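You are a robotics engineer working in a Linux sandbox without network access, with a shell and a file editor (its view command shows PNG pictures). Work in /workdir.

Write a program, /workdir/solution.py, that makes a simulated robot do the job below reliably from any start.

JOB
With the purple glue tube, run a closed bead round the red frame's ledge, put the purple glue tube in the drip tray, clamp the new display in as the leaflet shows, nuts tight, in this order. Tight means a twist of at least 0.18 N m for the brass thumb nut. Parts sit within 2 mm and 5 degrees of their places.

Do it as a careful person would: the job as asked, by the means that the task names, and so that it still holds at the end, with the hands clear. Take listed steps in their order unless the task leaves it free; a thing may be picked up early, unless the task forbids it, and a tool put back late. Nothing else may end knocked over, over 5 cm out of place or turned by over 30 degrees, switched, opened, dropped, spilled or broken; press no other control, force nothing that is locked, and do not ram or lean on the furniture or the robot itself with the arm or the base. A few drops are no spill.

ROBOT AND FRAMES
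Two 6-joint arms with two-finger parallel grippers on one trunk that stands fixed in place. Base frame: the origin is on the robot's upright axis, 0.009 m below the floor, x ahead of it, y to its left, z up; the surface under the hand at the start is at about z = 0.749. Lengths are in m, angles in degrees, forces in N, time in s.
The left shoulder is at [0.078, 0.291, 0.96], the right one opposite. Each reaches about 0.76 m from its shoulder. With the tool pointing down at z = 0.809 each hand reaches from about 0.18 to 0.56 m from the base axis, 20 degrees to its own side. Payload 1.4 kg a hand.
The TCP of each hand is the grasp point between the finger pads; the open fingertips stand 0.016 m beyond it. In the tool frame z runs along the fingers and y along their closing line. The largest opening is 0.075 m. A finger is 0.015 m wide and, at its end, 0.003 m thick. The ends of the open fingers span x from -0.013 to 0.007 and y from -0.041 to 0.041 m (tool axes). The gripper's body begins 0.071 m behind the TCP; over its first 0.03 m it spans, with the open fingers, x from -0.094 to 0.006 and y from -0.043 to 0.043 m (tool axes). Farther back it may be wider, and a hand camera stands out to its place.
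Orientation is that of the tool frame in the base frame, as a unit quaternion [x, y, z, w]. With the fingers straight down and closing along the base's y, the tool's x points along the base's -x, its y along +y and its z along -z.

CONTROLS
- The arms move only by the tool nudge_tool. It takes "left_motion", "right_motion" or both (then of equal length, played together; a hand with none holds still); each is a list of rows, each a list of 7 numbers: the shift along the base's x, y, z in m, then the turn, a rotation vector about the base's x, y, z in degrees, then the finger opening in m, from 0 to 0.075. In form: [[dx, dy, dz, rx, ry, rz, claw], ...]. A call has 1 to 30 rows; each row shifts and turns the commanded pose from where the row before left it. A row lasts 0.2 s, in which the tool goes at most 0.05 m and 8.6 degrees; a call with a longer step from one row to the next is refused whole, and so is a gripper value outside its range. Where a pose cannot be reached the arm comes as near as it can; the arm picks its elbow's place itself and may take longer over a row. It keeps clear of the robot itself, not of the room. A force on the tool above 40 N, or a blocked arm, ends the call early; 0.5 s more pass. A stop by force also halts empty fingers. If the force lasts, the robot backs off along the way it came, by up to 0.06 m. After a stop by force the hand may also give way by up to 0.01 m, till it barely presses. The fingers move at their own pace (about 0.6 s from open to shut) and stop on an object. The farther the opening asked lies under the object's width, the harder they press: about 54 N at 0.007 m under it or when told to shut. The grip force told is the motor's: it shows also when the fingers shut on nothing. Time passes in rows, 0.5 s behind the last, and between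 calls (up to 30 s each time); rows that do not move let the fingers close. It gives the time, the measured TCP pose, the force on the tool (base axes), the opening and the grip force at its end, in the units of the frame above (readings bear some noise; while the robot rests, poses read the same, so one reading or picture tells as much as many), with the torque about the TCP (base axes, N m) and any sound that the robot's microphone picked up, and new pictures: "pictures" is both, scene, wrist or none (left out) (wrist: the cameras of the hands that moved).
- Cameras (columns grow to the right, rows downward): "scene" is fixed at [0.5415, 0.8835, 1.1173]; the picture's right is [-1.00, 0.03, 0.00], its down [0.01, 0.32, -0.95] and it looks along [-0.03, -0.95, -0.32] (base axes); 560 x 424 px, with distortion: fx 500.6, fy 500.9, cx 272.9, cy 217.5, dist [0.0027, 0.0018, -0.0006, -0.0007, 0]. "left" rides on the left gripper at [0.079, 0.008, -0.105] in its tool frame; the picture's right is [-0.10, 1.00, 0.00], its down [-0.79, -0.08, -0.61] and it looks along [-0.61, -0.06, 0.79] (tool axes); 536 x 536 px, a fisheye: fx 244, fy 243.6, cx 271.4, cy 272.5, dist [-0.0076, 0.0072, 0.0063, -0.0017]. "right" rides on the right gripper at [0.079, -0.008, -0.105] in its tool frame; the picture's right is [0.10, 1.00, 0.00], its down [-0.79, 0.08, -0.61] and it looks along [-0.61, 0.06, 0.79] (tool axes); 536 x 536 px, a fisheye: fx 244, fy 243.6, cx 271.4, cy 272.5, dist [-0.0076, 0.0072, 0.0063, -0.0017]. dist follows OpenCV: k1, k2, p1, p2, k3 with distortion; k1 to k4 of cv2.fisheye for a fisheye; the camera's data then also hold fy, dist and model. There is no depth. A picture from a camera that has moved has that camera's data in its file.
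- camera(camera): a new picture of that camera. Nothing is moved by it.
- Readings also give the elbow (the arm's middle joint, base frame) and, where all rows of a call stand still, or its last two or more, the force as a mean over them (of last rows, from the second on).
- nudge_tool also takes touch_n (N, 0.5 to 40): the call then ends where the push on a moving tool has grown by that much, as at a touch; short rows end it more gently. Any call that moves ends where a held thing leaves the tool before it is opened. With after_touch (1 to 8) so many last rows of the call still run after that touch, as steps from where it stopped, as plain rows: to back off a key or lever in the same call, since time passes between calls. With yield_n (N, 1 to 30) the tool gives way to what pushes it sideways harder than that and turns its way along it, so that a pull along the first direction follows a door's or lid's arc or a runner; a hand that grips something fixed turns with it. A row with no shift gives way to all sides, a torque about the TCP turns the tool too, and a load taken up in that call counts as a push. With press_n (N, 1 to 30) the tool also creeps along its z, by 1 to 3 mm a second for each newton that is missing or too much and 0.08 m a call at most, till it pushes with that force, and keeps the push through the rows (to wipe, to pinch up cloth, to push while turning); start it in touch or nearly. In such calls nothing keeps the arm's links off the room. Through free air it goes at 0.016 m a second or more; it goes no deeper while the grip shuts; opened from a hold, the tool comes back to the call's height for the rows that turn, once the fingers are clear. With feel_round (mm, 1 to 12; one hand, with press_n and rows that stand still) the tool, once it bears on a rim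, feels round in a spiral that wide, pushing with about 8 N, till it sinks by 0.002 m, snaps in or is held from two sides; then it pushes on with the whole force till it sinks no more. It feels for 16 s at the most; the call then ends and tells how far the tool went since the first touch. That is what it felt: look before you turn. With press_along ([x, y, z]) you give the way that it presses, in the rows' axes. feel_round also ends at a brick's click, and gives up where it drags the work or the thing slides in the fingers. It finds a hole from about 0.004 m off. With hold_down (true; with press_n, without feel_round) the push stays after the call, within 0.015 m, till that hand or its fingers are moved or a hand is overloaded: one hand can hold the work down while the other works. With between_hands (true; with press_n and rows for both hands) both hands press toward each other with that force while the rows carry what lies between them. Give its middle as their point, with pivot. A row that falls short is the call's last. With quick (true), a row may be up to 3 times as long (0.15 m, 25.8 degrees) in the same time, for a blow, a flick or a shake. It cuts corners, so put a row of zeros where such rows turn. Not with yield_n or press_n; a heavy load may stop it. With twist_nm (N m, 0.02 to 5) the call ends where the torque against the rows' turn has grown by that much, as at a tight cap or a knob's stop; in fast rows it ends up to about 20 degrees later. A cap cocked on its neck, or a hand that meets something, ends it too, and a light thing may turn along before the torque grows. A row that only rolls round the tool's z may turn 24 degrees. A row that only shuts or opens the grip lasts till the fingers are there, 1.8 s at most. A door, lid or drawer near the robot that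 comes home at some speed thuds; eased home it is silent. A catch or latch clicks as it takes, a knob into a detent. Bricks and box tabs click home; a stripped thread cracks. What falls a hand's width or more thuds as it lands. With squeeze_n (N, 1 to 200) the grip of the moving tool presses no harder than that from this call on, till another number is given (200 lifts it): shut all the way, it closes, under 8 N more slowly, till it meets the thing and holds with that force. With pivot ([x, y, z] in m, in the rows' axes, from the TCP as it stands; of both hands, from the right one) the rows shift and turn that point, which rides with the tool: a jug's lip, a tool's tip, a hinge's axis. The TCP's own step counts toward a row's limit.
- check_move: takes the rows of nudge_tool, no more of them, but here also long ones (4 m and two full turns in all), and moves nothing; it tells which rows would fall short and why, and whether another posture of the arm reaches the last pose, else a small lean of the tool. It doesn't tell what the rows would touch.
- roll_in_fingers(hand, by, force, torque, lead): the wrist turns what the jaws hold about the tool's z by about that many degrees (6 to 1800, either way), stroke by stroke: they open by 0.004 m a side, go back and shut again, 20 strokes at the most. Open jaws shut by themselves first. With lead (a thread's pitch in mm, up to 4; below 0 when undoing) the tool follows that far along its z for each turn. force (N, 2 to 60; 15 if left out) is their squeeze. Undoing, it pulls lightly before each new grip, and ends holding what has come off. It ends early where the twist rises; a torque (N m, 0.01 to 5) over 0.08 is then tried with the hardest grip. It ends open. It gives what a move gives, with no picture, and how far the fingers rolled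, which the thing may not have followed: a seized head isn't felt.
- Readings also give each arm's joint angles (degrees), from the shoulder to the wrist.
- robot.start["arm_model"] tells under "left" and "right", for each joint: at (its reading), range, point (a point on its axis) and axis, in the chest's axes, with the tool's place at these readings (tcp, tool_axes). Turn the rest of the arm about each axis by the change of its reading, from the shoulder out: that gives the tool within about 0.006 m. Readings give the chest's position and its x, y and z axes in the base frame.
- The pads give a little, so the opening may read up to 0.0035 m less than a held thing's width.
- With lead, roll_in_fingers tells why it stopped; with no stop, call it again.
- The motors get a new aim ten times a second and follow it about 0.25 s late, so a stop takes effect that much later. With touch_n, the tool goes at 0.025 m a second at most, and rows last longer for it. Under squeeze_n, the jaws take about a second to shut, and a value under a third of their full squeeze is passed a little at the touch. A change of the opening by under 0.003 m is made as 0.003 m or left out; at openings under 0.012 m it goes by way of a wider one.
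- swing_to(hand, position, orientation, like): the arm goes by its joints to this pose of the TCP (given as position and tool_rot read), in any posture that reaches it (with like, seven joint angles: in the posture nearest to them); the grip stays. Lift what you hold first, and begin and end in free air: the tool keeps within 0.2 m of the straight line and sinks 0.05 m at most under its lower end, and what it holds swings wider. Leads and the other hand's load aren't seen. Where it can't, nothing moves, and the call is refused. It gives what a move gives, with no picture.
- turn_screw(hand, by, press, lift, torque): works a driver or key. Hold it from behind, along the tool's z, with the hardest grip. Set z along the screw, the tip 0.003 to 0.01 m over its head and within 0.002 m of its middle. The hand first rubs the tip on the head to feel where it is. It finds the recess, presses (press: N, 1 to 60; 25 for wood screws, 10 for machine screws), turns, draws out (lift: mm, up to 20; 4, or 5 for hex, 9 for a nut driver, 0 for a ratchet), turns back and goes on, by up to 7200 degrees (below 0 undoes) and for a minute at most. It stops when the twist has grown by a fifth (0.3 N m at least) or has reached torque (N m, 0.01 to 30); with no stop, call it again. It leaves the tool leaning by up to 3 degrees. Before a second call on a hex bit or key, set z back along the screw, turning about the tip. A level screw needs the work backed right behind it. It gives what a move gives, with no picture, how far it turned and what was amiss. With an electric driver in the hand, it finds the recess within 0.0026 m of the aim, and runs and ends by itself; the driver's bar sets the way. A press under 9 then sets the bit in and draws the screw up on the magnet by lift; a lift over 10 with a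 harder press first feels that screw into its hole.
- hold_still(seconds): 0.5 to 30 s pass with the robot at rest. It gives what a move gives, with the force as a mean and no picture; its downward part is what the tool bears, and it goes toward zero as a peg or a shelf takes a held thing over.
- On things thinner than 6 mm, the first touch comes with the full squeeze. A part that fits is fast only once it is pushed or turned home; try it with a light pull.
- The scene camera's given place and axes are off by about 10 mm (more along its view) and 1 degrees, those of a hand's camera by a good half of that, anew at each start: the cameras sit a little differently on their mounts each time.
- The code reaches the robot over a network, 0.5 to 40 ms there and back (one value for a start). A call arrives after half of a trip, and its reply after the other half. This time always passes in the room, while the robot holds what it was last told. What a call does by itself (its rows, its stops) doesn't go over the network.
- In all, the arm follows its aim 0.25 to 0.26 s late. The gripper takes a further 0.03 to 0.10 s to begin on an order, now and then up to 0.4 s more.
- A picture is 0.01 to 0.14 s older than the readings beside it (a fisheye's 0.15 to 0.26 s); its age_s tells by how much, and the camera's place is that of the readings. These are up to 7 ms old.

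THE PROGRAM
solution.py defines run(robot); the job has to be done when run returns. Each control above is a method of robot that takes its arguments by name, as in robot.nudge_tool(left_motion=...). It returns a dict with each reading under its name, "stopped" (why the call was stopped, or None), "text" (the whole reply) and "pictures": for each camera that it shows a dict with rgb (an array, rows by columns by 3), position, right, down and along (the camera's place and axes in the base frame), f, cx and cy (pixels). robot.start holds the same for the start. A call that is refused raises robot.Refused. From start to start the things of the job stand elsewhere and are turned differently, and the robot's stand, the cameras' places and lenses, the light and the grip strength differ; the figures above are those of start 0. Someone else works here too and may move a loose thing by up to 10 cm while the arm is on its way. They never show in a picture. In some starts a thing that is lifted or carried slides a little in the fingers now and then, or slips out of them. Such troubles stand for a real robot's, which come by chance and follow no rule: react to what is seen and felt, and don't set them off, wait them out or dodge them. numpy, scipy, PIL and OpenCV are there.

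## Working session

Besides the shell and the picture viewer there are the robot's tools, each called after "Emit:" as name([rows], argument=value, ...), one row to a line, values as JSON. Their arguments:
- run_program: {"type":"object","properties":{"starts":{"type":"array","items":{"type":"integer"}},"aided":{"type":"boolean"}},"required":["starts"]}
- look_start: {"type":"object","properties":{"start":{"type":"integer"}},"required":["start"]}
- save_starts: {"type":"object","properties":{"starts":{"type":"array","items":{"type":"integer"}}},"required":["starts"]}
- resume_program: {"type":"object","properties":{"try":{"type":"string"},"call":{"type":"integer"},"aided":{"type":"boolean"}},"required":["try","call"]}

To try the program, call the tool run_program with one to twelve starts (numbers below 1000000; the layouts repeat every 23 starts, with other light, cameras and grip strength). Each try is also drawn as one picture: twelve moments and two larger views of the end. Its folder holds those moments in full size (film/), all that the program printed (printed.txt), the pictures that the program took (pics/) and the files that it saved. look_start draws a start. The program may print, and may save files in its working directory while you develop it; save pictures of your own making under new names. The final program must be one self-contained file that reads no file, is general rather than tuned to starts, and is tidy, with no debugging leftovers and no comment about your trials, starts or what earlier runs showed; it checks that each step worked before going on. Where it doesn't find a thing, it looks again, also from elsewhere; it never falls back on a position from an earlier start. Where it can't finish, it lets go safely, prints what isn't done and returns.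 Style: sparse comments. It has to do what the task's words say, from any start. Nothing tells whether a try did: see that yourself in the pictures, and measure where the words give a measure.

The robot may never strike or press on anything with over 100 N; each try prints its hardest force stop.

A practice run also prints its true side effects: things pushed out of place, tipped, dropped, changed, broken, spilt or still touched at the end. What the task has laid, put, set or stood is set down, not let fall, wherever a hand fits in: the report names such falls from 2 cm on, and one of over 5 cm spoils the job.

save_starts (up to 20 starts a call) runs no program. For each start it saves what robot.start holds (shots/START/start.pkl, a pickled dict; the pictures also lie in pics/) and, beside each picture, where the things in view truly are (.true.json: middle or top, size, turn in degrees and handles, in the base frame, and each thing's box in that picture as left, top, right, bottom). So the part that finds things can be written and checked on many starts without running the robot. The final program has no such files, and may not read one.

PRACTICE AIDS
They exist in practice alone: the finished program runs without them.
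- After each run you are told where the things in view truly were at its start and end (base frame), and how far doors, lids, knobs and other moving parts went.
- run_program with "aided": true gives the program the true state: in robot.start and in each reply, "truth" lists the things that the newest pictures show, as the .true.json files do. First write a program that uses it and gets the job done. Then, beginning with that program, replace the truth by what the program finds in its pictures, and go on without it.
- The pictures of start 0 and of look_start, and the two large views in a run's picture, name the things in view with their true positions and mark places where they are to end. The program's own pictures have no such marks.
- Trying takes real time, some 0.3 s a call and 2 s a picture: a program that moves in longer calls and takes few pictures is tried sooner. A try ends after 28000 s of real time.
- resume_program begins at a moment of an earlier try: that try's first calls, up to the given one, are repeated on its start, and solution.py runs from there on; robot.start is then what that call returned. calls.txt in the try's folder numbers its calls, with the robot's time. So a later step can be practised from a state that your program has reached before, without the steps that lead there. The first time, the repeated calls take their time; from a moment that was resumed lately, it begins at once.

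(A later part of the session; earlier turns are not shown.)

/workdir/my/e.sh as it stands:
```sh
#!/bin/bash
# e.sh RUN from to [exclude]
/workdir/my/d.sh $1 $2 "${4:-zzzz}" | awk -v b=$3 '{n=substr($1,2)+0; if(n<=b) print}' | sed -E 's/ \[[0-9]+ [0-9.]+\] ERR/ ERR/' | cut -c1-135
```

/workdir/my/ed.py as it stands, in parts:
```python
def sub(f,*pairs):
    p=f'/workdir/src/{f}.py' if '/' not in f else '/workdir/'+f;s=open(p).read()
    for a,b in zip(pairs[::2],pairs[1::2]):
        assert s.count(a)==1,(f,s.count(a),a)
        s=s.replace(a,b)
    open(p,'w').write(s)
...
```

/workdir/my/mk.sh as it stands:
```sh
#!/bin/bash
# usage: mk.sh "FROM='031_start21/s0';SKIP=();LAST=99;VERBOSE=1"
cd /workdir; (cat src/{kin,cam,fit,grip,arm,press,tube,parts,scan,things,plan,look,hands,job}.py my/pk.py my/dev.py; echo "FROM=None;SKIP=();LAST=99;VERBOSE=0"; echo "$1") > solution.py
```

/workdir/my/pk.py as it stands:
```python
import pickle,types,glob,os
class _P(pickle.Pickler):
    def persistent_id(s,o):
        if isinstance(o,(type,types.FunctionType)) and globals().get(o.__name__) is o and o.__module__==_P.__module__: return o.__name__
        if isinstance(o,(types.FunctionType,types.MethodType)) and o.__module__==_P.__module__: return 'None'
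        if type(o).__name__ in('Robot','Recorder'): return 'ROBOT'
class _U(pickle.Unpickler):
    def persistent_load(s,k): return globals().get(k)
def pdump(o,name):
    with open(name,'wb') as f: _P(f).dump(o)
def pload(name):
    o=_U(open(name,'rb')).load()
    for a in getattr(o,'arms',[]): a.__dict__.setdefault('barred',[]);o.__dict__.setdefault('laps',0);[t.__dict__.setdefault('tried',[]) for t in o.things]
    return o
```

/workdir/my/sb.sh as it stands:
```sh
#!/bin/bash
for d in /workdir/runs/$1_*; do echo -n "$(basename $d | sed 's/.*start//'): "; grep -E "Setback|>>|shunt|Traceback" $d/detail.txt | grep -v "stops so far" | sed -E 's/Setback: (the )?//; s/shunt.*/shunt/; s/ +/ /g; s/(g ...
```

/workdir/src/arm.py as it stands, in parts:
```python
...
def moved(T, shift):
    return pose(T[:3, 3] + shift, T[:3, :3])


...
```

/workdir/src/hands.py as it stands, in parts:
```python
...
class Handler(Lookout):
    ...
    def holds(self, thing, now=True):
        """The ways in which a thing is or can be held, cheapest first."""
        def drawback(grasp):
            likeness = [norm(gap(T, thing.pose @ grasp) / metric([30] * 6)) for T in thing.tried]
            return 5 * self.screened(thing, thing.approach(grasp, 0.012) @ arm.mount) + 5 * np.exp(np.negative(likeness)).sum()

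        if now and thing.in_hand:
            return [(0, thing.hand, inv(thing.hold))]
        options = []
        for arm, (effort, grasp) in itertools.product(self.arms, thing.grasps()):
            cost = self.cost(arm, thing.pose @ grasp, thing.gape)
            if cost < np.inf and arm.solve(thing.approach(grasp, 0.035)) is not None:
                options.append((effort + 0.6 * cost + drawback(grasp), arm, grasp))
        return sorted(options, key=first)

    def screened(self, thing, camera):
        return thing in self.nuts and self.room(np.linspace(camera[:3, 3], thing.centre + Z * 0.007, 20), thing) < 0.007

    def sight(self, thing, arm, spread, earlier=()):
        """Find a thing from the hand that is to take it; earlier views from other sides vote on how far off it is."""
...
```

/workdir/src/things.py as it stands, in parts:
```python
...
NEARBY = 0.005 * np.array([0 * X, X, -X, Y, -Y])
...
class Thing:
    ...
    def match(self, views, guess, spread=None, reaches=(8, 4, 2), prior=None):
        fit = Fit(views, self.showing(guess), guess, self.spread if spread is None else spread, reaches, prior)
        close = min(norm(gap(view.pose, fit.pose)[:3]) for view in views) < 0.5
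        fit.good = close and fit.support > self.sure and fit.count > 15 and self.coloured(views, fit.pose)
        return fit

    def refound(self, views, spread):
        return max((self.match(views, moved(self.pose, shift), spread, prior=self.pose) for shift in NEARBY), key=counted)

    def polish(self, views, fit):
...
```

```bash
cd /workdir && cat my/ed.py && cat > /tmp/e1.py <<'E'
import sys; sys.path.insert(0,'my')
from ed import *
sub('things','''        return max((self.match(views, moved(self.pose, shift), spread, prior=self.pose) for shift in NEARBY), key=counted)
''','''        shifts = *NEARBY, 0.005 * Z, -0.005 * Z
        return max((self.match(views, moved(self.pose, shift), spread, prior=self.pose) for shift in shifts), key=counted)
''')
sub('hands','''        def drawback(grasp):''','''        def drawback(arm, grasp):''','0.6 * cost + drawback(grasp)','0.6 * cost + drawback(arm, grasp)',
'''thing) < 0.007

''','''thing) < 0.01

''')
E
python /tmp/e1.py; cat src/arm.py
```

```text
def sub(f,*pairs):
    p=f'/workdir/src/{f}.py' if '/' not in f else '/workdir/'+f;s=open(p).read()
    for a,b in zip(pairs[::2],pairs[1::2]):
        assert s.count(a)==1,(f,s.count(a),a)
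        s=s.replace(a,b)
    open(p,'w').write(s)
def put(f,start,end,new):
    p=f'/workdir/src/{f}.py' if '/' not in f else '/workdir/'+f;s=open(p).read();assert s.count(start)==1,(s.count(start),start);a=s.index(start);b=s.index(end,a+1) if end else len(s)
    open(p,'w').write(s[:a]+new+s[b:])


# ----------------------------------------------------------------- one arm

DOWN = np.diag([-1.0, 1, -1])
JOINTS = np.arange(6)


class Setback(Exception):
    """A step did not work out and may be tried again."""


def facing(azimuth, tilt=0.0, lean=0.0):
    """Tool axes: fingers down, tipped outward by tilt and sideways by lean, seen along azimuth."""
    return rot(Z * azimuth) @ rot(X * lean) @ rot(-Y * tilt) @ DOWN


def moved(T, shift):
    return pose(T[:3, 3] + shift, T[:3, :3])


def gap(A, B, point=(0, 0, 0)):
    """Shift of a point that rides along, and turn, that lead from pose A to pose B."""
    return np.r_[apply(B, point) - apply(A, point), rotvec(B @ inv(A))]


def between(A, B, share):
    step = gap(A, B) * share
    return pose(A[:3, 3] + step[:3], rot(step[3:]) @ A[:3, :3])


def line(A, B, stride):
    step = gap(A, B)
    count = max(1, math.ceil(max(norm(step[:3]) / stride, norm(step[3:]) / rad(5))))
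    return [between(A, B, (k + 1) / count) for k in range(count)]


class Friction:
    """Running estimate of each joint's dead band: its middle, its half width and the kick that just moves it."""

    USUAL = rad([[0, -0.15, -0.2, -0.05, 0, 0], [0.6, 1.15, 0.9, 0.9, 0.7, 0.5], [0.5, 1.3, 0.9, 0.4, 0.5, 0.4]])
    DOUBT = rad([[0.15, 0.3, 0.35, 0.45, 0.2, 0.2], [0.1, 0.25, 0.2, 0.1, 0.1, 0.08], [0.2, 0.5, 0.4, 0.2, 0.15, 0.15]])
    JITTER = rad([0.2, 0.25, 0.25, 0.27, 0.2, 0.2])
    REST = rad([0.35, 0.7, 0.5, 0.5, 0.35, 0.3])
    YIELD = np.array([0.45, 0.65, 0.58, 0.45, 0.42, 0.36])
    PASSED = 0.65
    # A kick would fling the arm across the free play of its first joint.
    KICKED = JOINTS > 0

    def __init__(self):
        self.state = self.USUAL.copy()
        self.wide = np.einsum("kj,kl->jkl", self.DOUBT ** 2, np.eye(3))
        self.cover = self.wide.copy()
        self.burden = np.zeros(6)

    @property
    def middle(self):
        return self.state[0] + self.burden

    def forget(self, share):
        share = min(share, 1)
        self.cover += share * (self.wide - self.cover)
        self.state[1:] += 0.4 * share * (self.USUAL - self.state)[1:]

    def learn(self, slopes, surprise, used, noise):
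        H = np.array(slopes).T
        spread = np.einsum("jkl,jl->jk", self.cover, H)
        gain = spread / ((spread * H).sum(1) + noise ** 2)[:, None] * used[:, None]
        self.state += gain.T * np.clip(surprise, -rad(1.2), rad(1.2))
        self.cover -= np.einsum("jk,jl->jkl", gain, spread)
        self.forget(0.02)

    def lead(self, change):
        return self.middle + self.state[1] * np.clip(change / rad(0.12), -1, 1)

    def held(self, lag, went, wanted, rough=1.0):
        way = np.sign(np.where(abs(went) > rad(0.1), went, wanted))
        surprise = lag - self.middle - way * self.state[1]
        stuck = (abs(went) <= rad(0.1)) & (surprise * way > 0)
        self.learn([way * way, way, 0 * way], surprise + stuck * way * self.JITTER / 2,
                   stuck | (abs(went) > rad(0.1)), self.JITTER * rough)

    def kick(self, change):
        way = np.sign(change) * self.KICKED
        rest = np.where(self.KICKED, self.middle + way * self.REST, change + self.lead(change))
        return rest, way * np.clip(self.state[2] + abs(change) / self.YIELD, 0, rad(4))

    def kicked(self, went, wanted):
        way = np.sign(wanted)
        surprise = (wanted - went) * way / self.YIELD + (went * way < rad(0.03)) * self.JITTER / 2
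        self.learn([way / self.PASSED, 0 * way, way * way], surprise, way != 0, self.JITTER * 1.3)


def sighting(view, fit, shift=0.0, turn=0.0):
    """A landmark's pose in the camera's frame, with the matrix that whitens its errors."""
    seen = inv(view.pose) @ fit.pose
    lever = np.eye(6)
    lever[:3, 3:] = np.cross(np.eye(3), inv(seen)[:3, 3])
    cover = 2 * fit.cover + lever * np.repeat([shift, turn], 3) ** 2 @ lever.T
    return view.q, seen, np.linalg.inv(np.linalg.cholesky(cover))


def sag(q):
    lift, fore, hand = np.cumsum(q[1:4])
    fore, level = math.cos(fore - 0.24), math.cos(hand)
    return rad([0, 0.22 * math.sin(lift) + 0.14 * fore + 0.04 * level, 0.43 * fore + 0.12 * level,
                0.73 * level, -0.62 * math.sin(q[4]) * math.sin(hand), 0])


class Arm:
    """Commands one soft arm in joint space and keeps track of where its tool truly is."""

    PLAY = rad(0.16)
    STIFFNESS = np.array([80, 80, 80, 40, 10, 10])
    # Joint offsets, shift and tilt of the foot, length of the upper arm.
    USUAL = np.r_[np.zeros(10), rad(-0.95), 0]
    DOUBT = np.r_[rad([2, 0.3, 0.4, 3.5, 1.5, 3]), 0.025, 0.025, 0.02, rad([0.3, 0.3]), 0.002]

    def __init__(self, robot, side):
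        start = robot.start
        self.robot, self.side = robot, side
        self.chain, self.true = Chain(side, start), Chain(side, start)
        self.adjust(self.USUAL)
        self.local = np.zeros(6)
        self.q = self.chain.joints(start)
        self.log = []  #DEV
        self.claw = OPEN
        self.load = None
        self.friction = Friction()
        self.note(start)
        self.aim, self.calls = self.read, 0
        self.sightings, self.barred = [], []
        self.lens = View(start["pictures"][side])
        self.mount = self.lens.pose = find_mount(self.lens, side, self.read, self.opening)

    def note(self, reply):
        self.reply = reply
        self.opening = reply[self.side + "_opening"]
        self.read = pose(reply[self.side + "_position"], Rotation.from_quat(reply[self.side + "_tool_rot"]).as_matrix())
        q = self.chain.joints(reply)
        weight = np.repeat([7.0, 0.9], 3)
        J = self.jacobian(q) * weight[:, None]
        q = q + np.linalg.solve(J.T @ J + np.eye(6), J.T @ (weight * gap(self.chain.forward(q), self.read)))
        self.play = q[0] - self.PLAY, q[0] + self.PLAY
        q[0] = np.clip(self.q[0], *self.play)
        self.q = q
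        self.friction.burden = J[2] / weight[2] / self.STIFFNESS * (self.load.weight if self.load else 0)

    def jacobian(self, q, point=(0, 0, 0)):
        T = self.chain.forward(q)
        return np.stack([gap(T, self.chain.forward(q + 1e-5 * d), point) / 1e-5 for d in np.eye(6)], 1)

    def adjust(self, errors):
        self.errors = errors
        self.true.UPPER = Chain.UPPER + errors[11]
        self.base = pose(self.chain.foot + errors[6:9], rot([*errors[9:11], 0])) @ pose(-self.chain.foot)

    def place(self, q):
        return self.base @ self.true.forward(q + self.errors[:6] + self.local + sag(q))

    @property
    def tool(self):
        return self.place(self.q)

    def solve(self, T):
        q = self.true.inverse(inv(self.base) @ T)
        if q is None:
            return None
        q = q - self.errors[:6] - self.local
        q = q - sag(q)
        return q if (q > Chain.LOW).all() and (q < Chain.HIGH).all() else None

    def reach(self, T):
        q = self.solve(T)
        if q is None:
            raise Setback(f"the {self.side} arm does not reach there")
        return q

    def bearing(self, point):
        x, y = (point - self.chain.foot)[:2]
        return math.atan2(y, x)

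    def misfit(self, sighting, mark, change=0):
        q, seen, whiten = sighting
        return whiten @ gap(np.eye(4), inv(mark) @ self.place(q + change) @ self.mount @ seen)

    def calibrate(self, mark):
        """Fit the arm's errors to all sightings of a landmark."""
        def residuals(x):
            self.adjust(self.USUAL + x * self.DOUBT)
            return np.concatenate([x, *(self.misfit(sighting, mark) for sighting in self.sightings)])

        self.local = np.zeros(6)
        residuals(least_squares(residuals, (self.errors - self.USUAL) / self.DOUBT, loss="soft_l1", f_scale=3).x)

    def pin(self, sighting, mark):
        """Take up what is left of the arm's error in this posture."""
        def residuals(change):
            return np.r_[self.misfit(sighting, mark, change), (self.local + change) / rad(0.25)]

        change = least_squares(residuals, np.zeros(6), x_scale=0.01).x
        slack = (JOINTS == 0) * (np.clip(self.q[0] + change[0], *self.play) - self.q[0])
        self.q, self.local = self.q + slack, self.local + change - slack

    def send(self, path, **options):
        for row in range(0, len(path), 30):
            rows = []
            for q in path[row:row + 30]:
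                T = self.chain.forward(q)
                step = gap(self.aim, T)
                rows.append([*step[:3].tolist(), *deg(step[3:]).tolist(), float(self.claw)])
                self.aim = T
            try:
                reply = self.robot.nudge_tool(**{self.side + "_motion": rows}, **options)
            except self.robot.Refused as why:
                reply = dict(self.reply, stopped=str(why))
            self.note(reply)
            self.calls += 1
            self.log.append((np.array(path[row:row + 30]), self.claw, {k: v for k, v in reply.items() if k.startswith(self.side) or k == "clock"}, self.q))  #DEV
            [print("   >>", x) for x in reply["text"].split("\n") if "joints allow" not in x and "so far" not in x and (":" not in x[:24] or "reach" in x or not x.startswith(("clock", "left", "right", "chest")))]  #DEV
            short = reply["stopped"] or "out of reach" in reply["text"]
            if "robot's body" in reply["text"]:
                self.barred.append(self.q)
            try:
                self.feel_load()
            finally:
                if short:
                    self.rejoin()
            if short:
                raise Setback(f"a move of the {self.side} arm was cut short ({reply['stopped'] or 'out of reach'})")

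    def feel_load(self):
        thing = self.load
        if thing:
            thing.pose = self.tool @ thing.hold
            if self.opening < thing.width - 0.009 or "left the tool" in str(self.reply["stopped"]):
                self.load, thing.lost = None, True
                raise Setback(f"the {thing.name} slipped out of the fingers")

    def rejoin(self):
        """Make the commanded pose known again: it is lost in a move that is cut short, and drifts from call to call."""
        self.aim, self.calls = self.read, 0
        self.friction.state[0] = Friction.USUAL[0]
        with contextlib.suppress(self.robot.Refused):
            self.note(self.robot.swing_to(hand=self.side, position=self.reply[self.side + "_position"],
                                          orientation=self.reply[self.side + "_tool_rot"],
                                          like=self.reply[self.side + "_joint angles"]))

    def aimed(self):
        q = self.chain.inverse(self.aim)
        return self.q if q is None else q

    def steps(self, a, b, speed=1.0):
        poses = [self.chain.forward(a + (b - a) * t) for t in np.linspace(0, 1, 9)]
        gaps = np.array([gap(A, B) for A, B in zip(poses, poses[1:])])
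        count = math.ceil(8 * max(norm(gaps[:, :3], axis=1).max() / 0.04, norm(gaps[:, 3:], axis=1).max() / rad(8)) / speed + 1e-6)
        return [a + (b - a) * (k + 1) / count for k in range(count)]

    def follow(self, commands, speed=1.0, rest=1, **options):
        path = [self.aimed()]
        for q in commands:
            path += self.steps(path[-1], q, speed)
        self.send(path[1:] + path[-1:] * rest, **options)

    def trace(self, path, free=True, **options):
        """Run through joint positions, each command led by the friction band."""
        before = self.q
        changes = np.diff([before, *path], axis=0)
        far = abs(changes).sum(0).max()
        options.setdefault("rest", 1 if far < rad(4) else 3)
        self.follow([q + self.friction.lead(change * min(len(path), 3)) for q, change in zip(path, changes)], **options)
        self.friction.forget(far / rad(60))
        if free:
            went = self.q - before if len(path) == 1 else changes[-1]
            self.friction.held(self.aimed() - self.q, went, changes[-1], 1 if far < rad(4) else 1.6)

    def catch_up(self, q):
        """Lift the tool the rest of the way where friction has left it short of a posture."""
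        for _ in range(3):
            if self.place(q)[2, 3] - self.tool[2, 3] > 0.006:
                self.follow([np.clip(self.aimed() + q - self.q, Chain.LOW - 0.04, Chain.HIGH + 0.04)])

    def glide(self, T, speed=0.04, **options):
        self.trace([self.reach(P) for P in line(self.tool, T, 0.2 * speed)], **options)

    def grip(self, opening, rows=4, **options):
        self.claw = opening
        self.follow([self.q + self.friction.middle], rest=rows - 1, **options)

    def clasp(self, force, width=0.0):
        for _ in range(8):
            before = self.opening
            self.grip(0, 4, squeeze_n=force)
            if before - self.opening < 0.0005 or self.opening < width:
                return

    def pulse(self, change, free=True):
        before = self.q
        rest, kick = self.friction.kick(change)
        self.follow([before + rest, before + rest + kick, before + rest], 1.2)
        if free:
            went, kicked = self.q - before, Friction.KICKED
            self.friction.kicked(went, change * kicked)
            self.friction.held(self.aimed() - self.q, went * ~kicked, change * ~kicked, 0.6)
        self.log[-1] += (change,)  #DEV

    def twist(self, point):
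        """The torque on the tool about the upright through a point."""
        return (self.reply[self.side + "_moment"] + np.cross(self.tool[:3, 3] - point, self.reply[self.side + "_contact_force"]))[2]

    def miss(self, T, point, within):
        """How far the tool is off T, in units of the tolerances (mm and degrees)."""
        return gap(self.tool, T, point) / metric(within)

    def settle(self, T, point=(0, 0, 0), within=(1, 1, 1, 1.5, 1.5, 1.5), tries=12, free=True):
        """Kick the joints over their friction in small pulses till the tool is at T."""
        scatter = rad([0.09, 0.13, 0.14, 0.13, 0.07, 0.07])
        for left in range(tries, -1, -1):
            error = self.miss(T, point, within)
            if norm(error.reshape(2, 3), axis=1).max() < 1:
                return True
            if not left:
                return False
            J = self.jacobian(self.q, point) / metric(within)[:, None]
            plans = []
            for mask in range(1, 64):
                used = (mask >> JOINTS) & 1 > 0
                change = np.zeros(6)
                change[used] = np.linalg.lstsq(J[:, used], error, rcond=None)[0]
                plans.append((norm(error - J @ change) ** 2 + 0.3 * norm(J * scatter * used) ** 2, change))
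            change = min(plans, key=first)[1]
            self.pulse(change * min(1, rad(0.9) / abs(change).max()), free)

    def ease(self, T, point=(0, 0, 0), within=(1, 1, 1, 1.5, 1.5, 1.5), stride=0.004, free=True):
        for P in line(self.tool, T, stride)[:-1]:
            self.settle(P, point, np.multiply(within, 1.5), 3, free)
        return self.settle(T, point, within, 12 if free else 4, free)

    def look(self):
        for _ in range(4):
            before = self.q
            self.note(self.robot.hold_still(seconds=0.5))
            if abs(self.q - before).max() < rad(0.1):
                break
        self.feel_load()
        reply = self.robot.camera(camera=self.side)
        view = View(reply["pictures"][self.side])
        view.q, view.pose = self.q, self.tool @ self.mount
        self.truth = reply.get("truth"); DEV.shots += 1  #DEV
        self.log.append(("look", self.q, self.opening, view.pose, DEV.shots, self.truth, self.load and self.load.pose))  #DEV
        return view.without(self.tool, gripper_solids(self.opening))
```

```bash
cd /workdir && my/sb.sh 047; cat my/d.sh
```

```text
69:  | display does not come to rest over its place.[260] | shunt[349] | nut is not where it was.[353] | shunt[380] | nut is not where it was.[383] | shunt[387] | nut is not where it was.[390] | shunt[394] | nut is not where it was.[397] | shunt[401] | nut is not where it was.[404] | shunt[408] | left arm does not reach there.[410] | shunt[410] | fingers missed the nut.[414] | shunt[414] | nut is not where it was.[418] | Traceback (most recent call last):[418]
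70:  | >> stopped in row 16 (left hand): the held thing left the tool; the commanded pose i[245] | pad slipped out of the fingers.[245] | fingers missed the pad.[252]
72:  | bead of is not closed.[234] | nut does not come to rest over its place.[358] | shunt[358][379]
73: 
75: 
76: 
77:  | shunt[245][317][350]
78:  | plate does not come to rest over its place.[296]
79: 
81:  | >> stopped in row 8 (left hand): the held thing left the tool; the commanded pose is[254] | pad slipped out of the fingers.[254] | >> stopped in row 8 (right hand): the held thing left the tool; the commanded pose i[336] | nut slipped out of the fingers.[336] | shunt[340] | fingers missed the nut.[344] | shunt[344] | nut is not where it was.[346] | shunt[350] | fingers missed the nut.[358] | shunt[358] | nut is not where it was.[360] | >> stopped in row 15 (right hand): the held thing left the tool; the commanded pose[388] | a move of the right arm was cut short (stopped in row 15 (right hand): the held thin[388] | right arm does not reach there.[399] | shunt[399]
85:  | >> stopped in row 5 (right hand): the held thing left the tool; the commanded pose i[254] | plate slipped out of the fingers.[254] | >> stopped in row 4 (right hand): the force on the tool passed its limit at 41 N (th[287] | a move of the right arm was cut short (stopped in row 4 (right hand): the force on t[287] | >> stopped in row 4 (right hand): the force on the tool passed its limit at 45 N (th[291] | a move of the right arm was cut short (stopped in row 4 (right hand): the force on t[291] | >> stopped in row 9 (left hand): the held thing left the tool; the commanded pose is[295] | nut slipped out of the fingers.[295] | >> stopped in row 4 (right hand): the force on the tool passed its limit at 41 N (th[303] | a move of the right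 arm was cut short (stopped in row 4 (right hand): the force on t[303] | >> stopped in row 4 (right hand): the force on the tool passed its limit at 41 N (th[307] | a move of the right arm was cut short (stopped in row 4 (right hand): the force on t[307] | >> stopped in row 4 (right hand): the force on the tool passed its limit at 41 N (th[311] | a move of the right arm was cut short (stopped in row 4 (right hand): the force on t[311] | >> stopped in row 4 (right hand): the force on the tool passed its limit at 41 N (th[315] | a move of the right arm was cut short (stopped in row 4 (right hand): the force on t[315] | >> stopped in row 4 (right hand): the force on the tool passed its limit at 41 N (th[319] | a move of the right arm was cut short (stopped in row 4 (right hand): the force on t[319]
87:  | >> stopped in row 18 (left hand): the held thing left the tool; the commanded pose is[22] | tube slipped out of the fingers.[22] | tube is not in sight.[38][54][70][86][102][118][134]
#!/bin/bash
# d.sh RUN [from-shot] [exclude regex]
awk -v a=${2:-19} '{n=substr($1,2)+0; if(n>=a || $1 !~ /^\[/) print}' /workdir/runs/$1/detail.txt | grep -vE "${3:-zzzz}" | sed -e 's/  */ /g; s/\[ /[/g; s/ \]/]/g; s/ col / /; s/\. / /g; s/ True / /; s/glue //; s/thumb //; s/rubber //; s/press plate/plate/' | cut -c1-170
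```

```bash
cd /workdir && my/mk.sh "" && cat my/smoke.py && (DRY=99 python my/smoke.py $(seq 0 22) > /tmp/smoke.txt 2>&1 &) ; my/e.sh 047_start81 334 362 "anchor|votes"
```

```text
# whole job on a stand-in robot with stubbed vision: catches crashes and planning gaps
exec(open('/workdir/my/com.py').read())
import os,json,glob;os.makedirs(f'/tmp/smoke{sys.argv[1]}',exist_ok=True);os.chdir(f'/tmp/smoke{sys.argv[1]}')
VERBOSE=0;exec(open('/workdir/my/dev.py').read())
RealFit=Fit;seenfit=set()
class Fit:
    def __init__(s,views,edges,guess,spread,reaches=(6,3,2),prior=None):
        key=(sys._getframe(1).f_lineno,sys._getframe(2).f_lineno,sys._getframe(3).f_lineno)
        if key not in seenfit: seenfit.add(key);RealFit(views,edges,guess,spread,reaches[:1],prior)
        s.pose=guess if prior is None else prior;s.count=300;s.support=.95;s.cover=np.eye(6)*1e-8;s.matches=[]
Thing.coloured=lambda *a:True
class Sim:
    class Refused(Exception): pass
    def __init__(s,st):
        s.start=st;s.ch={k:Chain(k,st) for k in('left','right')};s.q={k:c.joints(st) for k,c in s.ch.items()};s.c=dict(s.q);s.aim={k:toolpose(st,k) for k in s.q};s.op={k:.075 for k in s.q};s.t=0;s.sq=200
    def reply(s):
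        r={'clock':s.t,'stopped':None,'text':'clock: 0'}
        for k,q in s.q.items():
            T=s.ch[k].forward(q);r.update({k+'_position':T[:3,3].tolist(),k+'_tool_rot':Rotation.from_matrix(T[:3,:3]).as_quat().tolist(),k+'_joint angles':np.insert(deg(q*s.ch[k].sign)+[0,0,90,0,90,0],2,0).tolist(),k+'_opening':s.op[k],k+'_finger_force':s.sq*.87,k+'_moment':[0,0,.6*(s.sq>=40 and s.op[k]<.03 and s.turned)],k+'_contact_force':[0,0,0]})
        return r
    turned=False
    def nudge_tool(s,**kw):
        s.sq=kw.get('squeeze_n',s.sq)
        for k in s.q:
            rows=kw.get(k+'_motion')
            if not rows: continue
            assert len(rows)<=30;json.dumps(kw)
            for r in rows+[[0]*6+rows[-1][6:]]*3:
                assert norm(r[:3])<=.05 and norm(r[3:6])<=8.6 and 0<=r[6]<=.075,r
                A=s.aim[k];s.aim[k]=pose(A[:3,3]+r[:3],rot(rad(r[3:6]))@A[:3,:3]);c=s.ch[k].inverse(s.aim[k]);s.c[k]=s.c[k]+.7*(c-s.c[k])
                m=s.c[k]-Friction.USUAL[0];s.q[k]=np.clip(s.q[k],m-Friction.USUAL[1]+(JOINTS==0)*Arm.PLAY,m+Friction.USUAL[1]-(JOINTS==0)*Arm.PLAY)
            s.t+=.2*len(rows)+.5;a=s.job.arms[k=='right'];th=min((t for t in s.job.things if hasattr(t,'width')),key=lambda t:t.distance(a.tool[None,:3,3])+.005*(t in s.job.fitted[:3]))
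            s.op[k]=max(rows[-1][6],((a.load or th).width-.001)*(rows[-1][6]<.01));s.turned=abs(sum(r[5] for r in rows))>4 or s.turned and rows[-1][6]<.01
        return s.reply()
    def swing_to(s,hand,position,orientation,like): s.aim[hand]=pose(position,Rotation.from_quat(orientation).as_matrix());return s.reply()
    def hold_still(s,seconds): s.t+=seconds;return s.reply()
    def camera(s,camera): return {'pictures':s.start['pictures']}
def world(s):
    st=pickle.load(open(f'/workdir/shots/{s}/start.pkl','rb'));rb=Sim(st);T=[]
    for f in sorted(glob.glob(f'/workdir/shots/{s}/pics/*.true.json')):
        d=json.load(open(f));T+=d if isinstance(d,list) else d['things']
    job=rb.job=Job(rb);tr={t['name']:t for t in T}
    def put(th,t,h,dy): th.pose=pose(np.array(t.get('centre',t.get('top')))-Z*h,rot(Z*rad(t['yaw']+dy)));th.lost=False
    put(job.press,tr['red frame'],.004,180);put(job.tube,tr['purple glue tube'],.0765,0);put(job.stand,tr['purple glue tube'],.0885,0);put(job.tray,tr['drip'],.004,0)
    put(job.display,tr['new display'],.0015,180);put(job.pad,tr['rubber press pad'],.004,90);put(job.plate,tr['clear press plate'],.0172,90)
    N={tuple(t['centre']):t for t in T if 'nut' in t['name']}
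    for n,t in zip(job.nuts,N.values()): put(n,t,.007,0)
    job.table=job.press.pose[2,3]+TABLE_Z
    for a in job.arms: job.park(a)
    job.floor=job.table+.006;g=job.ground=Ground.__new__(Ground);g.bare=Ground.GRID[...,0]>job.press.pose[0,3]-.17;g.dull=g.bare&False
    def spot(thing,*a,**k): thing.lost=False;return True
    job.spot=spot
    for a in job.arms: a.calibrate=lambda m:None
    if 'stub' in globals(): stub(job)
    return job
if os.path.exists('/workdir/my/stub.py'): exec(open('/workdir/my/stub.py').read())
def recorded(name):
    R=Run(name,'s0');job=R.job;k=int(name.split('start')[1]);st=pickle.load(open(f'/workdir/shots/{k if k<32 else k%23}/start.pkl','rb'));rb=Sim(st);rb.job=job
    if getattr(job,'ground',None) is None: job.ground=Ground([R.view(n,True) for n in range(1,19)],job.table)
    for a in job.arms:
        a.calls=0;a.robot=rb;a.lens=View(st['pictures'][a.side]);a.lens.pose=a.mount;rb.q[a.side]=rb.c[a.side]=a.q;rb.aim[a.side]=a.aim;a.calibrate=lambda m:None
    for t in job.things: t.hand=None;t.seen=[]
    job.true=None;stub(job);return job
for s in sys.argv[1:]:
    t0=time.time();job=world(int(s)) if s.isdigit() else recorded(s);out=[];DEV.say('#### layout',s)
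    for k,(name,step) in enumerate(job.steps()):
        if k==0: continue
        if k>int(os.environ.get('LAST',99)): break
        try:
            step()
            out.append(f'{job.arms[0].robot.t:.0f}')
        except Setback as e: out.append(f'FAIL {k} {e}');break
    _print(s,' '.join(out),'cpu',round(time.time()-t0),flush=True)
 60 61 62 63 64] [17.8 29.1 180.1 -96.8 -7.1 191.]
[334] refit nut 89 0.92 d [-2.1 -0 1 -3.9 2.7 -0.] at [-69.4 -303.6 -6 -4.1 2.5 7.6] ERR [-1.7 1.4 -0.1]
[335] refit nut 77 0.80 d [1.9 -0.9 1.5 1.4 -0.3 -0.1] at [-67.4 -304.3 -4.5 1.4 -0.2 7.4] ERR [-0 0 1.5]
[336] refit nut 69 0.72 d [-0.4 -0.4 0.3 0.3 -0.1 0.] at [-67.4 -302.9 -5.5 0.3 -0.1 7.3] ERR [-0.1 1.5 0.5]
[336] gripped nut 0.0244 30.6
[336] bring cost 0.1 [30 53 -24 27 4 -4.]
[336] >> stopped in row 8 (right hand): the held thing left the tool; the commanded pose is now the measured one
[336] Setback: the nut slipped out of the fingers.
[340] spot nut 184 0.63 d [0 0 0 0 0 0.] at [116.6 -217.5 8.9 -11.2 177.5 6.9] ERR [-1.3 -1.7 0.9]
[340] shunt 6 right [70.7 70.7 0 38.6 12.2 76.7]
[342] refit nut 84 0.88 d [0 2.3 0.4 -4.4 -3.1 -0.4] at [116.3 -215.3 9.3 -10.7 174.3 0.3] ERR [-1.1 -0 1.3]
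[343] refit nut 65 0.93 d [-0.1 1.2 1.5 -0.2 0.1 -0.1] at [116 -214.1 10.8 -10.6 174.4 -0.] ERR [-1.4 1.2 2.8]
[344] refit nut 61 0.87 d [0.9 1 0.2 -0.1 -0 -0.] at [116.9 -213.4 9.7 -10.4 175 -3.9] [83 84.] 
[344] gripped nut 0.0000 39.9
[344] Setback: the fingers missed the nut.
[344] shunt 6 right [70.7 70.7 0 38.6 12.2 76.7]
[346] refit nut 32 0.33 False d [3.3 -5 0.5 -0.4 6.3 -0.3] at [120.9 -217.9 10.2 10.3 -178 5.2] ERR [-11.8 -0.9 2.2]
[346] Setback: the nut is not where it was.
[350] spot nut 244 0.63 d [0 0 0 0 0 0.] at [131.5 -218.4 8.8 -11.1 175.4 7.] ERR [-0.5 -0.4 0.8]
[350] shunt 6 right [70.7 70.7 0 38.6 12.2 76.7]
[352] refit nut 85 0.89 d [-0.6 0.2 0.5 -0.7 0.2 -0.] at [130.9 -218.3 9.2 -11.1 175.7 5.9] ERR [-1.2 -0.3 1.3]
[353] refit nut 67 0.96 d [0.1 1 1.7 -0.1 0.1 -0.2] at [130.8 -217.3 10.9 -10.8 175.8 5.7] ERR [-1.2 0.6 2.9]
[354] refit nut 50 0.71 d [0.4 0.5 0.2 -0 -0.1 -0.] at [131.4 -217.1 8.8 -10.6 175.1 5.1] ERR [-0.5 0.8 0.9]
[354] gripped nut 0.0244 28.8
[354] choose nut left cost 17.3 q [-8 53 4 45 -36 -43.]
[356] refit nut 62 0.64 d [1.5 -2.2 -3.1 -2.3 2.3 -0.9] at [-133.2 42.4 0.3 -85.3 -95.3 -120.8] ERR [2.8 1.6 -1.1]
[357] refit nut 66 0.57 d [-2.8 -1 0.1 0.1 0.1 0.6] at [-135.9 41 0.4 -84.6 -95.4 -120.4] ERR [0.1 0.2 -1.]
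[358] refit nut 63 0.55 d [-0.3 0.7 -1 0 -0 0.] at [-135.7 41.4 1.8 -84.4 -95.7 -120.] ERR [0.2 0.6 0.3]
[358] gripped nut 0.0000 40.0
[358] Setback: the fingers missed the nut.
[358] shunt 6 left [0 0 100 39.2 2 75.5]
[360] refit nut 29 0.30 False d [2.9 -5 -11.9 1.1 -2 -11.] at [-132.2 36.8 -10.2 92.1 86.7 123.7] ERR [14.1 9.3 -5.3]
[360] Setback: the nut is not where it was.
```

```bash
cd /workdir && my/e.sh 047_start72 340 381 "anchor|votes" | cut -c1-125; head -c 600 runs/051_start69/calls.txt; ls runs/051_start69
```

```text
[340] refit nut 84 0.88 d [-0.3 0.2 0.6 -2.9 -3.9 0.] at [-136.5 -295.3 -11.3 -3 -3.8 -3.4] ERR [2.6 -0.9 0.7]
[341] refit nut 69 0.72 d [11 3.4 1.1 -0.9 -0.5 -0.] at [-125.3 -292.7 -10.1 -1 -0.5 -3.3] ERR [14.2 1.5 1.9]
[342] refit nut 71 0.74 d [-0.5 -1.5 0.3 -0.3 -0.2 -0.] at [-125.9 -294.1 -9.8 -0.3 -0.2 -3.3] ERR [13.7 0 2.2]
[342] gripped nut 0.0243 27.0
[342] bring cost 0.3 [-28 58 -34 32 -1 -2.]
[344] measure2 nut 254 0.86 d [-3.5 1.7 -2.7 -2 -4.1 -0.] at [47 -63.2 45.9 -2.9 -2.9 30.2] ERR [-0.1 1.6 1.9]
[346] measure4 nut 223 0.86 d [-0.2 0.1 0.1 0.1 0.4 0.] at [47.2 -65.4 46.7 0.5 0.5 29.9] ERR [-0.3 1.1 1.7]
[348] measure6 nut 232 0.87 d [-0.1 0 0.1 -0 0.3 0.] at [50.8 -66.5 38.2 0.3 -0.1 29.4] ERR [0.3 1.2 1.2]
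[348] align [-1.7 0.9 -0.8 -0.2 0 0.1]
[350] measure2 nut 213 0.82 d [0.8 -0.4 0.4 -0.2 -0.4 -0.] at [49.4 -65.1 30.7 0 0 30.3] ERR [-0.2 1.6 1.7]
[350] align [1.4 -1.8 8.5 -0 -0 -0.1]
[352] measure4 nut 207 0.79 d [0.2 -0.1 0 -0.4 -0.7 0.] at [48.3 -65.1 36 -0.4 -0.1 30.7] ERR [-0.3 1.6 2.]
[352] align [3.4 -1.6 1.8 0.2 0.1 -0.1]
[354] measure6 nut 208 0.79 d [0.5 -0.3 -0.1 -1.8 -2.5 0.] at [50.1 -66.3 37.3 -3.2 -2 30.9] ERR [-0.8 1.8 1.3]
[354] align [-0.2 0.5 0.3 1.5 1.9 -0.2]
[356] measure2 nut 205 0.73 False d [-0.3 0.4 1.4 -0.8 -2.2 0.1] at [42.9 -70.3 46.3 -3.2 -1.9 29.3] ERR [-0.8 1.4 1.3]
[356] align [13.7 9.4 -11 1.6 1.9 0.1]
[358] measure4 nut 188 0.78 d [0.4 -0.2 -0.2 -0.3 -1 0.] at [26.7 -60.6 25.4 -0.2 0.8 29.3] ERR [-1 1 1.4]
[358] align [47.2 -7.9 15.1 0.3 -0.5 0.1]
[358] Setback: the nut does not come to rest over its place.
[358] shunt 6 left [0 0 100 39.2 -1.6 76.4]
[358] choose nut left cost 1.3 q [-48 37 16 13 20 -45.]
[360] refit nut 70 1.00 d [2.7 1.5 0.6 0.5 0.4 0.] at [-150.3 -81.7 -9.7 0.9 0.4 11.3] ERR [1.3 1.4 2.3]
[361] refit nut 86 0.90 d [-1.9 -2.5 0 -0.1 -1.1 0.3] at [-152.3 -84.1 -9.7 -0.2 -1.1 11.6] ERR [-0.9 -0.9 2.3]
[362] refit nut 77 0.80 d [-1.5 -0.6 0.1 -0 -0.4 -0.] at [-151.4 -84.9 -11.1 -0.1 -0.4 11.7] ERR [0.2 -1.8 0.9]
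[362] gripped nut 0.0251 27.3
[362] bring cost 0.5 [-27 60 -37 34 -2 -2.]
[364] measure2 nut 249 0.83 d [-0.7 0.2 0 0 -0.2 0.] at [51.1 -66.6 55.8 -0.4 -0.3 -14.8] ERR [-0.5 1.3 1.8]
[366] measure4 nut 224 0.82 d [0.1 -0.1 -0 0.1 -0.2 0.] at [51 -66.6 45.7 -0.2 -0.6 -14.8] ERR [-0.6 1.2 1.7]
[368] measure6 nut 223 0.81 d [0.1 -0 -0 -0 -0.2 -0.] at [50 -65.7 36.6 0.1 -0.2 -15.1] ERR [-0.6 1.1 1.6]
[368] align [0.1 -0.7 1.2 -0.1 0.1 0.]
[370] measure8 nut 221 0.82 d [0 -0 -0 0 -0.1 0.] at [49.8 -66 36.6 0 -0.2 -14.7] ERR [-0.8 0.8 1.6]
[370] align [0.4 -0 1.2 -0 0.1 -0.1]
[372] measure8 nut 224 0.82 d [0.1 -0 -0 0 -0.1 -0.] at [49.9 -65.9 36.6 0.1 -0.3 -14.9] ERR [-0.7 0.8 1.6]
[372] align [0.2 -0.2 1.2 -0.1 0.2 -0.]
[374] measure8 nut 214 0.82 d [0.1 -0 -0 -0.1 -0.1 -0.] at [49.4 -65.3 30.8 -0 -0.3 -14.1] ERR [-0.2 1.4 1.8]
[374] thread [-0.7 0.6 -6.7]
[376] refit nut 174 0.82 d [0.1 0.5 1.6 0.5 -1.2 -0.] at [50.1 -65.5 30.6 0.6 -1.2 -15.] ERR [0.4 1.1 1.6]
[376] check nut [-0 0.5 1.6 0 0 -0.]
[376] == step 10 nut 3 onto its stud 2428.4 cpu 135
[376] strokes left 14 40.0
[377] WEAK left 475 0.52 [1.5 1.2 1.1]
[377] gauge nut 96 0.84 d [-0.1 -0.1 -0.1 -0 -0 11.3] at [49.9 -65.7 30.5 -0 -0 -3.7] ERR [0.4 1 1.5]
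[378] WEAK left 409 0.52 [0.5 1.7 0.]
[378] gauge nut 107 0.93 d [-0.1 0.4 0.1 -0 0 0.] at [49.9 -65.6 30.7 -0 0 -3.7] ERR [0.3 1.1 1.7]
[378] stroke 2 8 14
[378] stroke 2 8 14
[378] stroke 2 -1 15
[378] stroke 2 13 18
[378] stroke 2 11 10
[378] stroke 2 13 14
[378] stroke 2 12 11
[378] stroke 2 10 7
[378] stroke 2 11 13
[378] stroke 2 11 12
[378] stroke 2 6 11
[378] stroke 2 7 10
[378] stroke 2 8 12
[378] stroke 2 6 10
[378] stroke 2 10 11
[378] stroke 2 9 13
[378] stroke 2 5 15
[379] WEAK left 386 0.48 [1 0.7 -0.1]
[379] gauge nut 105 0.92 d [-0.1 0.4 0.4 -0 0 0.] at [49.9 -65.6 26.4 -0 0 -3.7] ERR [0.3 1.1 1.4]
[379] == step 11 nut 3 down to the plate 2683.7 cpu 137
[379] shunt 6 right [0 0 100 39.2 -1.6 76.4]
[381] refit nut 93 0.97 d [1.6 0.1 0.5 1.2 -3.7 0.] at [-127.6 -390.3 -11.7 1 -3.7 -3.] ERR [5.5 -1.9 0.2]
1 2.5 s nudge_tool
2 4.2 s nudge_tool
3 5.2 s hold_still
4 5.2 s camera
5 7.8 s nudge_tool
6 8.8 s hold_still
7 8.8 s camera
8 11.3 s nudge_tool
9 12.3 s hold_still
10 12.3 s camera
11 14.9 s nudge_tool
12 15.9 s hold_still
13 15.9 s camera
14 18.2 s nudge_tool
15 19.2 s hold_still
16 19.2 s camera
17 21.6 s nudge_tool
18 22.6 s hold_still
19 22.6 s camera
20 27.2 s nudge_tool
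21 28.2 s hold_still
22 28.2 s camera
23 32.4 s nudge_tool
24 33.4 s hold_still
25 33.4 s camera
26 35.5 s nudge_tool
27 36.5 s hold_still
28 36.5 s camera
29 41.9 s nudge_tool
30 43.8 s nudge_tool
31 44.8 s hold_still
3calls.txt
detail.txt
end.pkl
film
film.png
pics
printed.txt
solution.py
```

```bash
cd /workdir && ls -la runs/047_start72 runs/047_start78 | grep -E "pkl|txt"; cat my/lg.py; my/e.sh 047_start78 282 297 "anchor|votes" | cut -c1-125; my/e.sh 047_start69 248 261 "anchor|votes|frame" | cut -c1-125
```

```text
-rw-r--r--   1 agent agent    69577 Jan  1  1970 calls.txt
-rw-r--r--   1 agent agent    71553 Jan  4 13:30 detail.txt
-rw-r--r--   1 agent agent      155 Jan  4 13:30 printed.txt
-rw-r--r--   1 agent agent  7605038 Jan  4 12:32 s0.pkl
-rw-r--r--   1 agent agent  8712356 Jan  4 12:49 s1.pkl
-rw-r--r--   1 agent agent  8735571 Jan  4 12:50 s2.pkl
-rw-r--r--   1 agent agent 38695274 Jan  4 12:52 s3.pkl
-rw-r--r--   1 agent agent    58143 Jan  1  1970 calls.txt
-rw-r--r--   1 agent agent    66914 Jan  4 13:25 detail.txt
-rw-r--r--   1 agent agent      155 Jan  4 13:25 printed.txt
-rw-r--r--   1 agent agent  7608351 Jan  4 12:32 s0.pkl
-rw-r--r--   1 agent agent  8624016 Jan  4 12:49 s1.pkl
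-rw-r--r--   1 agent agent  8648746 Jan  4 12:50 s2.pkl
-rw-r--r--   1 agent agent 38613709 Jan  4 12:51 s3.pkl
# lg.py RUN from to: calls between two shots: lowest fingertip (press frame), force
import sys,re; sys.path.insert(0,'my')
from com import *
r=Run(sys.argv[1]);n0,n1=map(int,sys.argv[2:4]);a,l0=r.looks[n0];v=r.view(n0);fix=v.tool@inv(a.place(v.q));on=False;out=[]
for l in a.log:
    if isinstance(l[0],str): on=n0<=l[4]<n1;continue
    if on:
        T=inv(r.job.press.pose)@fix@a.place(l[3]);P=apply(T,hand_points(round(l[2][a.side+'_opening'],3)))
        out.append('%s%d z%.0f F%s'%('o' if l[1]>.01 else 'c',len(l[0]),P[:,2].min()*1000,','.join('%.0f'%f for f in l[2][a.side+'_contact_force'])))
print(' | '.join(out[-int(sys.argv[4]):]))
[282] measure8 plate 417 0.90 d [0 -0 -0 -0 -0.1 0.] at [-0 -0.2 37.5 0.3 -0.6 179.9] ERR [0 -1.3 -0.3]
[282] align [0 0.4 0.5 -0.5 -0.3 0.3]
[284] measure8 plate 383 0.83 d [0 -0 -0 0 0 -0.] at [-0.3 1.2 29.5 0.3 0.7 179.7] ERR [-0.2 0.3 -0.3]
[284] thread [-0.3 1.2 -8.5]
[286] measure8 plate 398 0.87 d [0 0 -0 0 0.1 -0.] at [-0.4 0.2 22.4 -0.8 0.3 -179.4] ERR [-0.3 -0.8 -0.4]
[286] align [1 -0.5 -0.4 -0.2 -0.8 -1.9]
[288] measure2 plate 308 0.66 d [5.1 0 -5.9 0.8 0.4 0.5] at [4.3 0.4 19.6 -1 0.6 -179.5] ERR [4.5 -0.7 -3.2]
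[288] align [-9.6 -1.2 2.4 -0.5 -1 -1.8]
[290] measure2 plate 387 0.84 d [-5.1 0 6 -0.7 -0 -0.5] at [-0 1.1 24.6 -0.6 0.1 179.6] ERR [-0.2 0.1 -0.2]
[290] align [0.2 -2.4 -2.6 0.1 0.5 1.2]
[292] measure4 plate 356 0.78 d [-0 -0.2 -0.4 -0 -0.3 0.] at [-0.6 -0.4 23.9 0.1 0.1 179.5] ERR [-0.6 -0.4 1.1]
[292] align [1.3 1 -1.9 0.1 -0.1 1.6]
[294] measure6 plate 390 0.84 d [0 0 -0 -0.1 0 -0.1] at [-0.7 -1 21.3 0.9 -1 179.6] ERR [-0.5 -1.2 -0.6]
[294] align [1.5 2.4 0.7 -0.8 -0.9 1.2]
[296] measure8 plate 400 0.87 d [-0 0 0 -0 -0 -0.] at [-0.7 -1.2 23.1 -0.2 0.4 179.9] ERR [-0.7 -1.1 0.3]
[296] align [1.4 2.7 -1.1 0.4 0.2 0.3]
[296] Setback: the plate does not come to rest over its place.
[296] choose plate right cost 0.0 q False
[296] bring cost 0.0 [31 48 -19 61 0 87.]
[248] measure4 display 182 0.71 d [-0 0.1 -0.1 0 -0.4 0.] at [0.1 1.5 15.8 0.2 -0.5 0.3] ERR [0.3 -0.5 0.3]
[250] measure2 display 224 0.86 d [0.2 0 -0.8 0.6 -1.4 0.4] at [-0.6 0.6 8.9 0.6 -1.5 0.5] ERR [0.4 -0.3 -0.6]
[250] align [-1 1.2 0.5 -0.9 1.6 -1.6]
[252] measure4 display 202 0.78 d [-0.1 0 -0.1 -0 -0.3 0.1] at [-1.3 0.6 9.4 0.1 -1.4 0.] ERR [0.7 -0.2 -1.1]
[252] align [0.6 1 -0.2 0 1.4 -0.1]
[254] measure6 display 202 0.78 d [-0.1 -0.1 -0 0.1 -0.2 0.] at [-1.2 1.1 9.2 0.3 -1.6 0.2] ERR [-0 -0.8 -1.3]
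[254] align [0.1 0.1 0.2 -0.4 1.7 -0.6]
[256] measure8 display 213 0.81 d [0 0 -0 -0 0.1 0.] at [-1.4 0.3 8.6 0.1 -0.9 -0.1] ERR [0.6 -0.5 -0.9]
[256] align [0.9 1.7 0.8 -0.1 1 0.1]
[258] measure8 display 201 0.76 d [0 0 0 0 0 0.1] at [-1.9 0.3 8.7 0.2 -0.9 -0.] ERR [0.2 -0.5 -0.8]
[258] align [1.8 1.6 0.8 -0.2 0.9 0.]
[260] measure8 display 201 0.77 d [-0.5 0.1 0.3 -0.3 0 -0.6] at [-2.3 0.7 9.4 -0.6 -0.8 -0.8] ERR [-0.2 -0.1 -1.1]
[260] align [2.7 0.7 -0.2 1 0.8 2.4]
[260] Setback: the display does not come to rest over its place.
[260] choose display left cost 1.2 q False
[260] bring cost 1.2 [-18 57 -19 50 -11 -103.]
 File "solution.py", line 2296, in run
 ok=job.attempt(step);t=max(a.reply['clock'] for a in job.arms)
 File "solution.py", line 2204, in attempt
 step()
 ~~~~^^
 File "solution.py", line 2083, in start_nut
 arm, over = self.bring(nut, moved(top, Z * 0.0025))
 ~~~~~~~~~~^^^^^^^^^^^^^^^^^^^^^^^^^^^^^
 File "solution.py", line 1757, in bring
 arm = self.pick(thing, use)
 File "solution.py", line 1669, in pick
 self.search(thing)
 ~~~~~~~~~~~^^^^^^^
 File "solution.py", line 1553, in search
 if self.spot(thing, self.glances(arm, target, 0.12, 4), around(target, 0.18), heights):
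 ~~~~~~~~~~~~^^^^^^^^^^^^^^^^^^^^^^
 File "solution.py", line 1484, in glances
 self.vantage(arm, target, shown, 0.15 + radius, afresh(target, [*eyes, *(view.pose[:3, 3] for view in views)], 50))
 ~~~~~~~~~~~~^^^^^^^^^^^^^^^^^^^^^^^^^^^^^^^^^^^^^^^^^^^^^^^^^^^^^^^^^^^^^^^^^^^^^^^^^^^^^^^^^^^^^^^^^^^^^^^^^^^^^^^
 File "solution.py", line 1443, in vantage
 return self.run(arm, route)
 ~~~~~~~~^^^^^^^^^^^^
 File "solution.py", line 1393, in run
 arm.trace([q], speed=0.5 if arm.load else 0.9)
 ~~~~~~~~~^^^^^^^^^^^^^^^^^^^^^^^^^^^^^^^^^^^^^
 File "solution.py", line 652, in trace
 self.follow([q + self.friction.lead(change * min(len(path), 3)) for q, change in zip(path, changes)], **options)
 ~~~~~~~~~~~^^^^^^^^^^^^^^^^^^^^^^^^^^^^^^^^^^^^^^^^^^^^^^^^^^^^^^^^^^^^^^^^^^^^^^^^^^^^^^^^^^^^^^^^^^^^^^^^^^^^^
 File "solution.py", line 643, in follow
 path += self.steps(path[-1], q, speed)
 ~~~~~~~~~~^^^^^^^^^^^^^^^^^^^^
 File "solution.py", line 635, in steps
 poses = [self.chain.forward(a + (b - a) * t) for t in np.linspace(0, 1, 9)]
 ~~^~~
TypeError: unsupported operand type(s) for -: 'float' and 'NoneType'
```

```bash
cd /workdir && sleep 500; cat /tmp/smoke.txt | cut -c1-120
```

```text
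0 692 722 813 871 947 1012 1199 1257 1425 1539 1743 1812 1982 2043 cpu 41
1 767 796 882 936 1025 1102 1271 1335 1505 1565 1725 1793 1962 2027 cpu 32
2 759 789 865 918 998 1062 1223 1281 1451 1517 1687 1745 1913 1978 cpu 31
3 623 653 734 788 864 931 1119 1180 1349 1465 1689 1816 1979 2044 cpu 45
4 527 560 638 694 766 834 1003 1064 1231 1290 1453 1527 1697 1751 cpu 31
5 675 706 800 856 930 1008 1179 1241 1402 1460 1659 1778 1940 2001 cpu 40
6 571 602 683 735 808 881 1044 1105 1276 1335 1503 1564 1734 1798 cpu 36
7 686 717 794 843 940 1002 1206 1276 1447 1506 1675 1742 1907 1979 cpu 31
8 660 692 786 848 927 994 1165 1232 1399 1531 1723 1839 2006 2065 cpu 45
9 610 641 722 772 859 933 1100 1170 1335 1404 1571 1641 1805 1871 cpu 34
10 621 653 735 787 863 933 1097 1162 1331 1390 1577 1635 1803 1860 cpu 32
11 564 597 681 739 818 897 1066 1126 1292 1415 1576 1640 1807 1861 cpu 40
12 885 914 1005 1068 1145 1217 1405 1463 1631 1697 1901 1968 2138 2209 cpu 33
13 601 631 714 772 851 919 1080 1144 1312 1374 1537 1604 1773 1839 cpu 33
```

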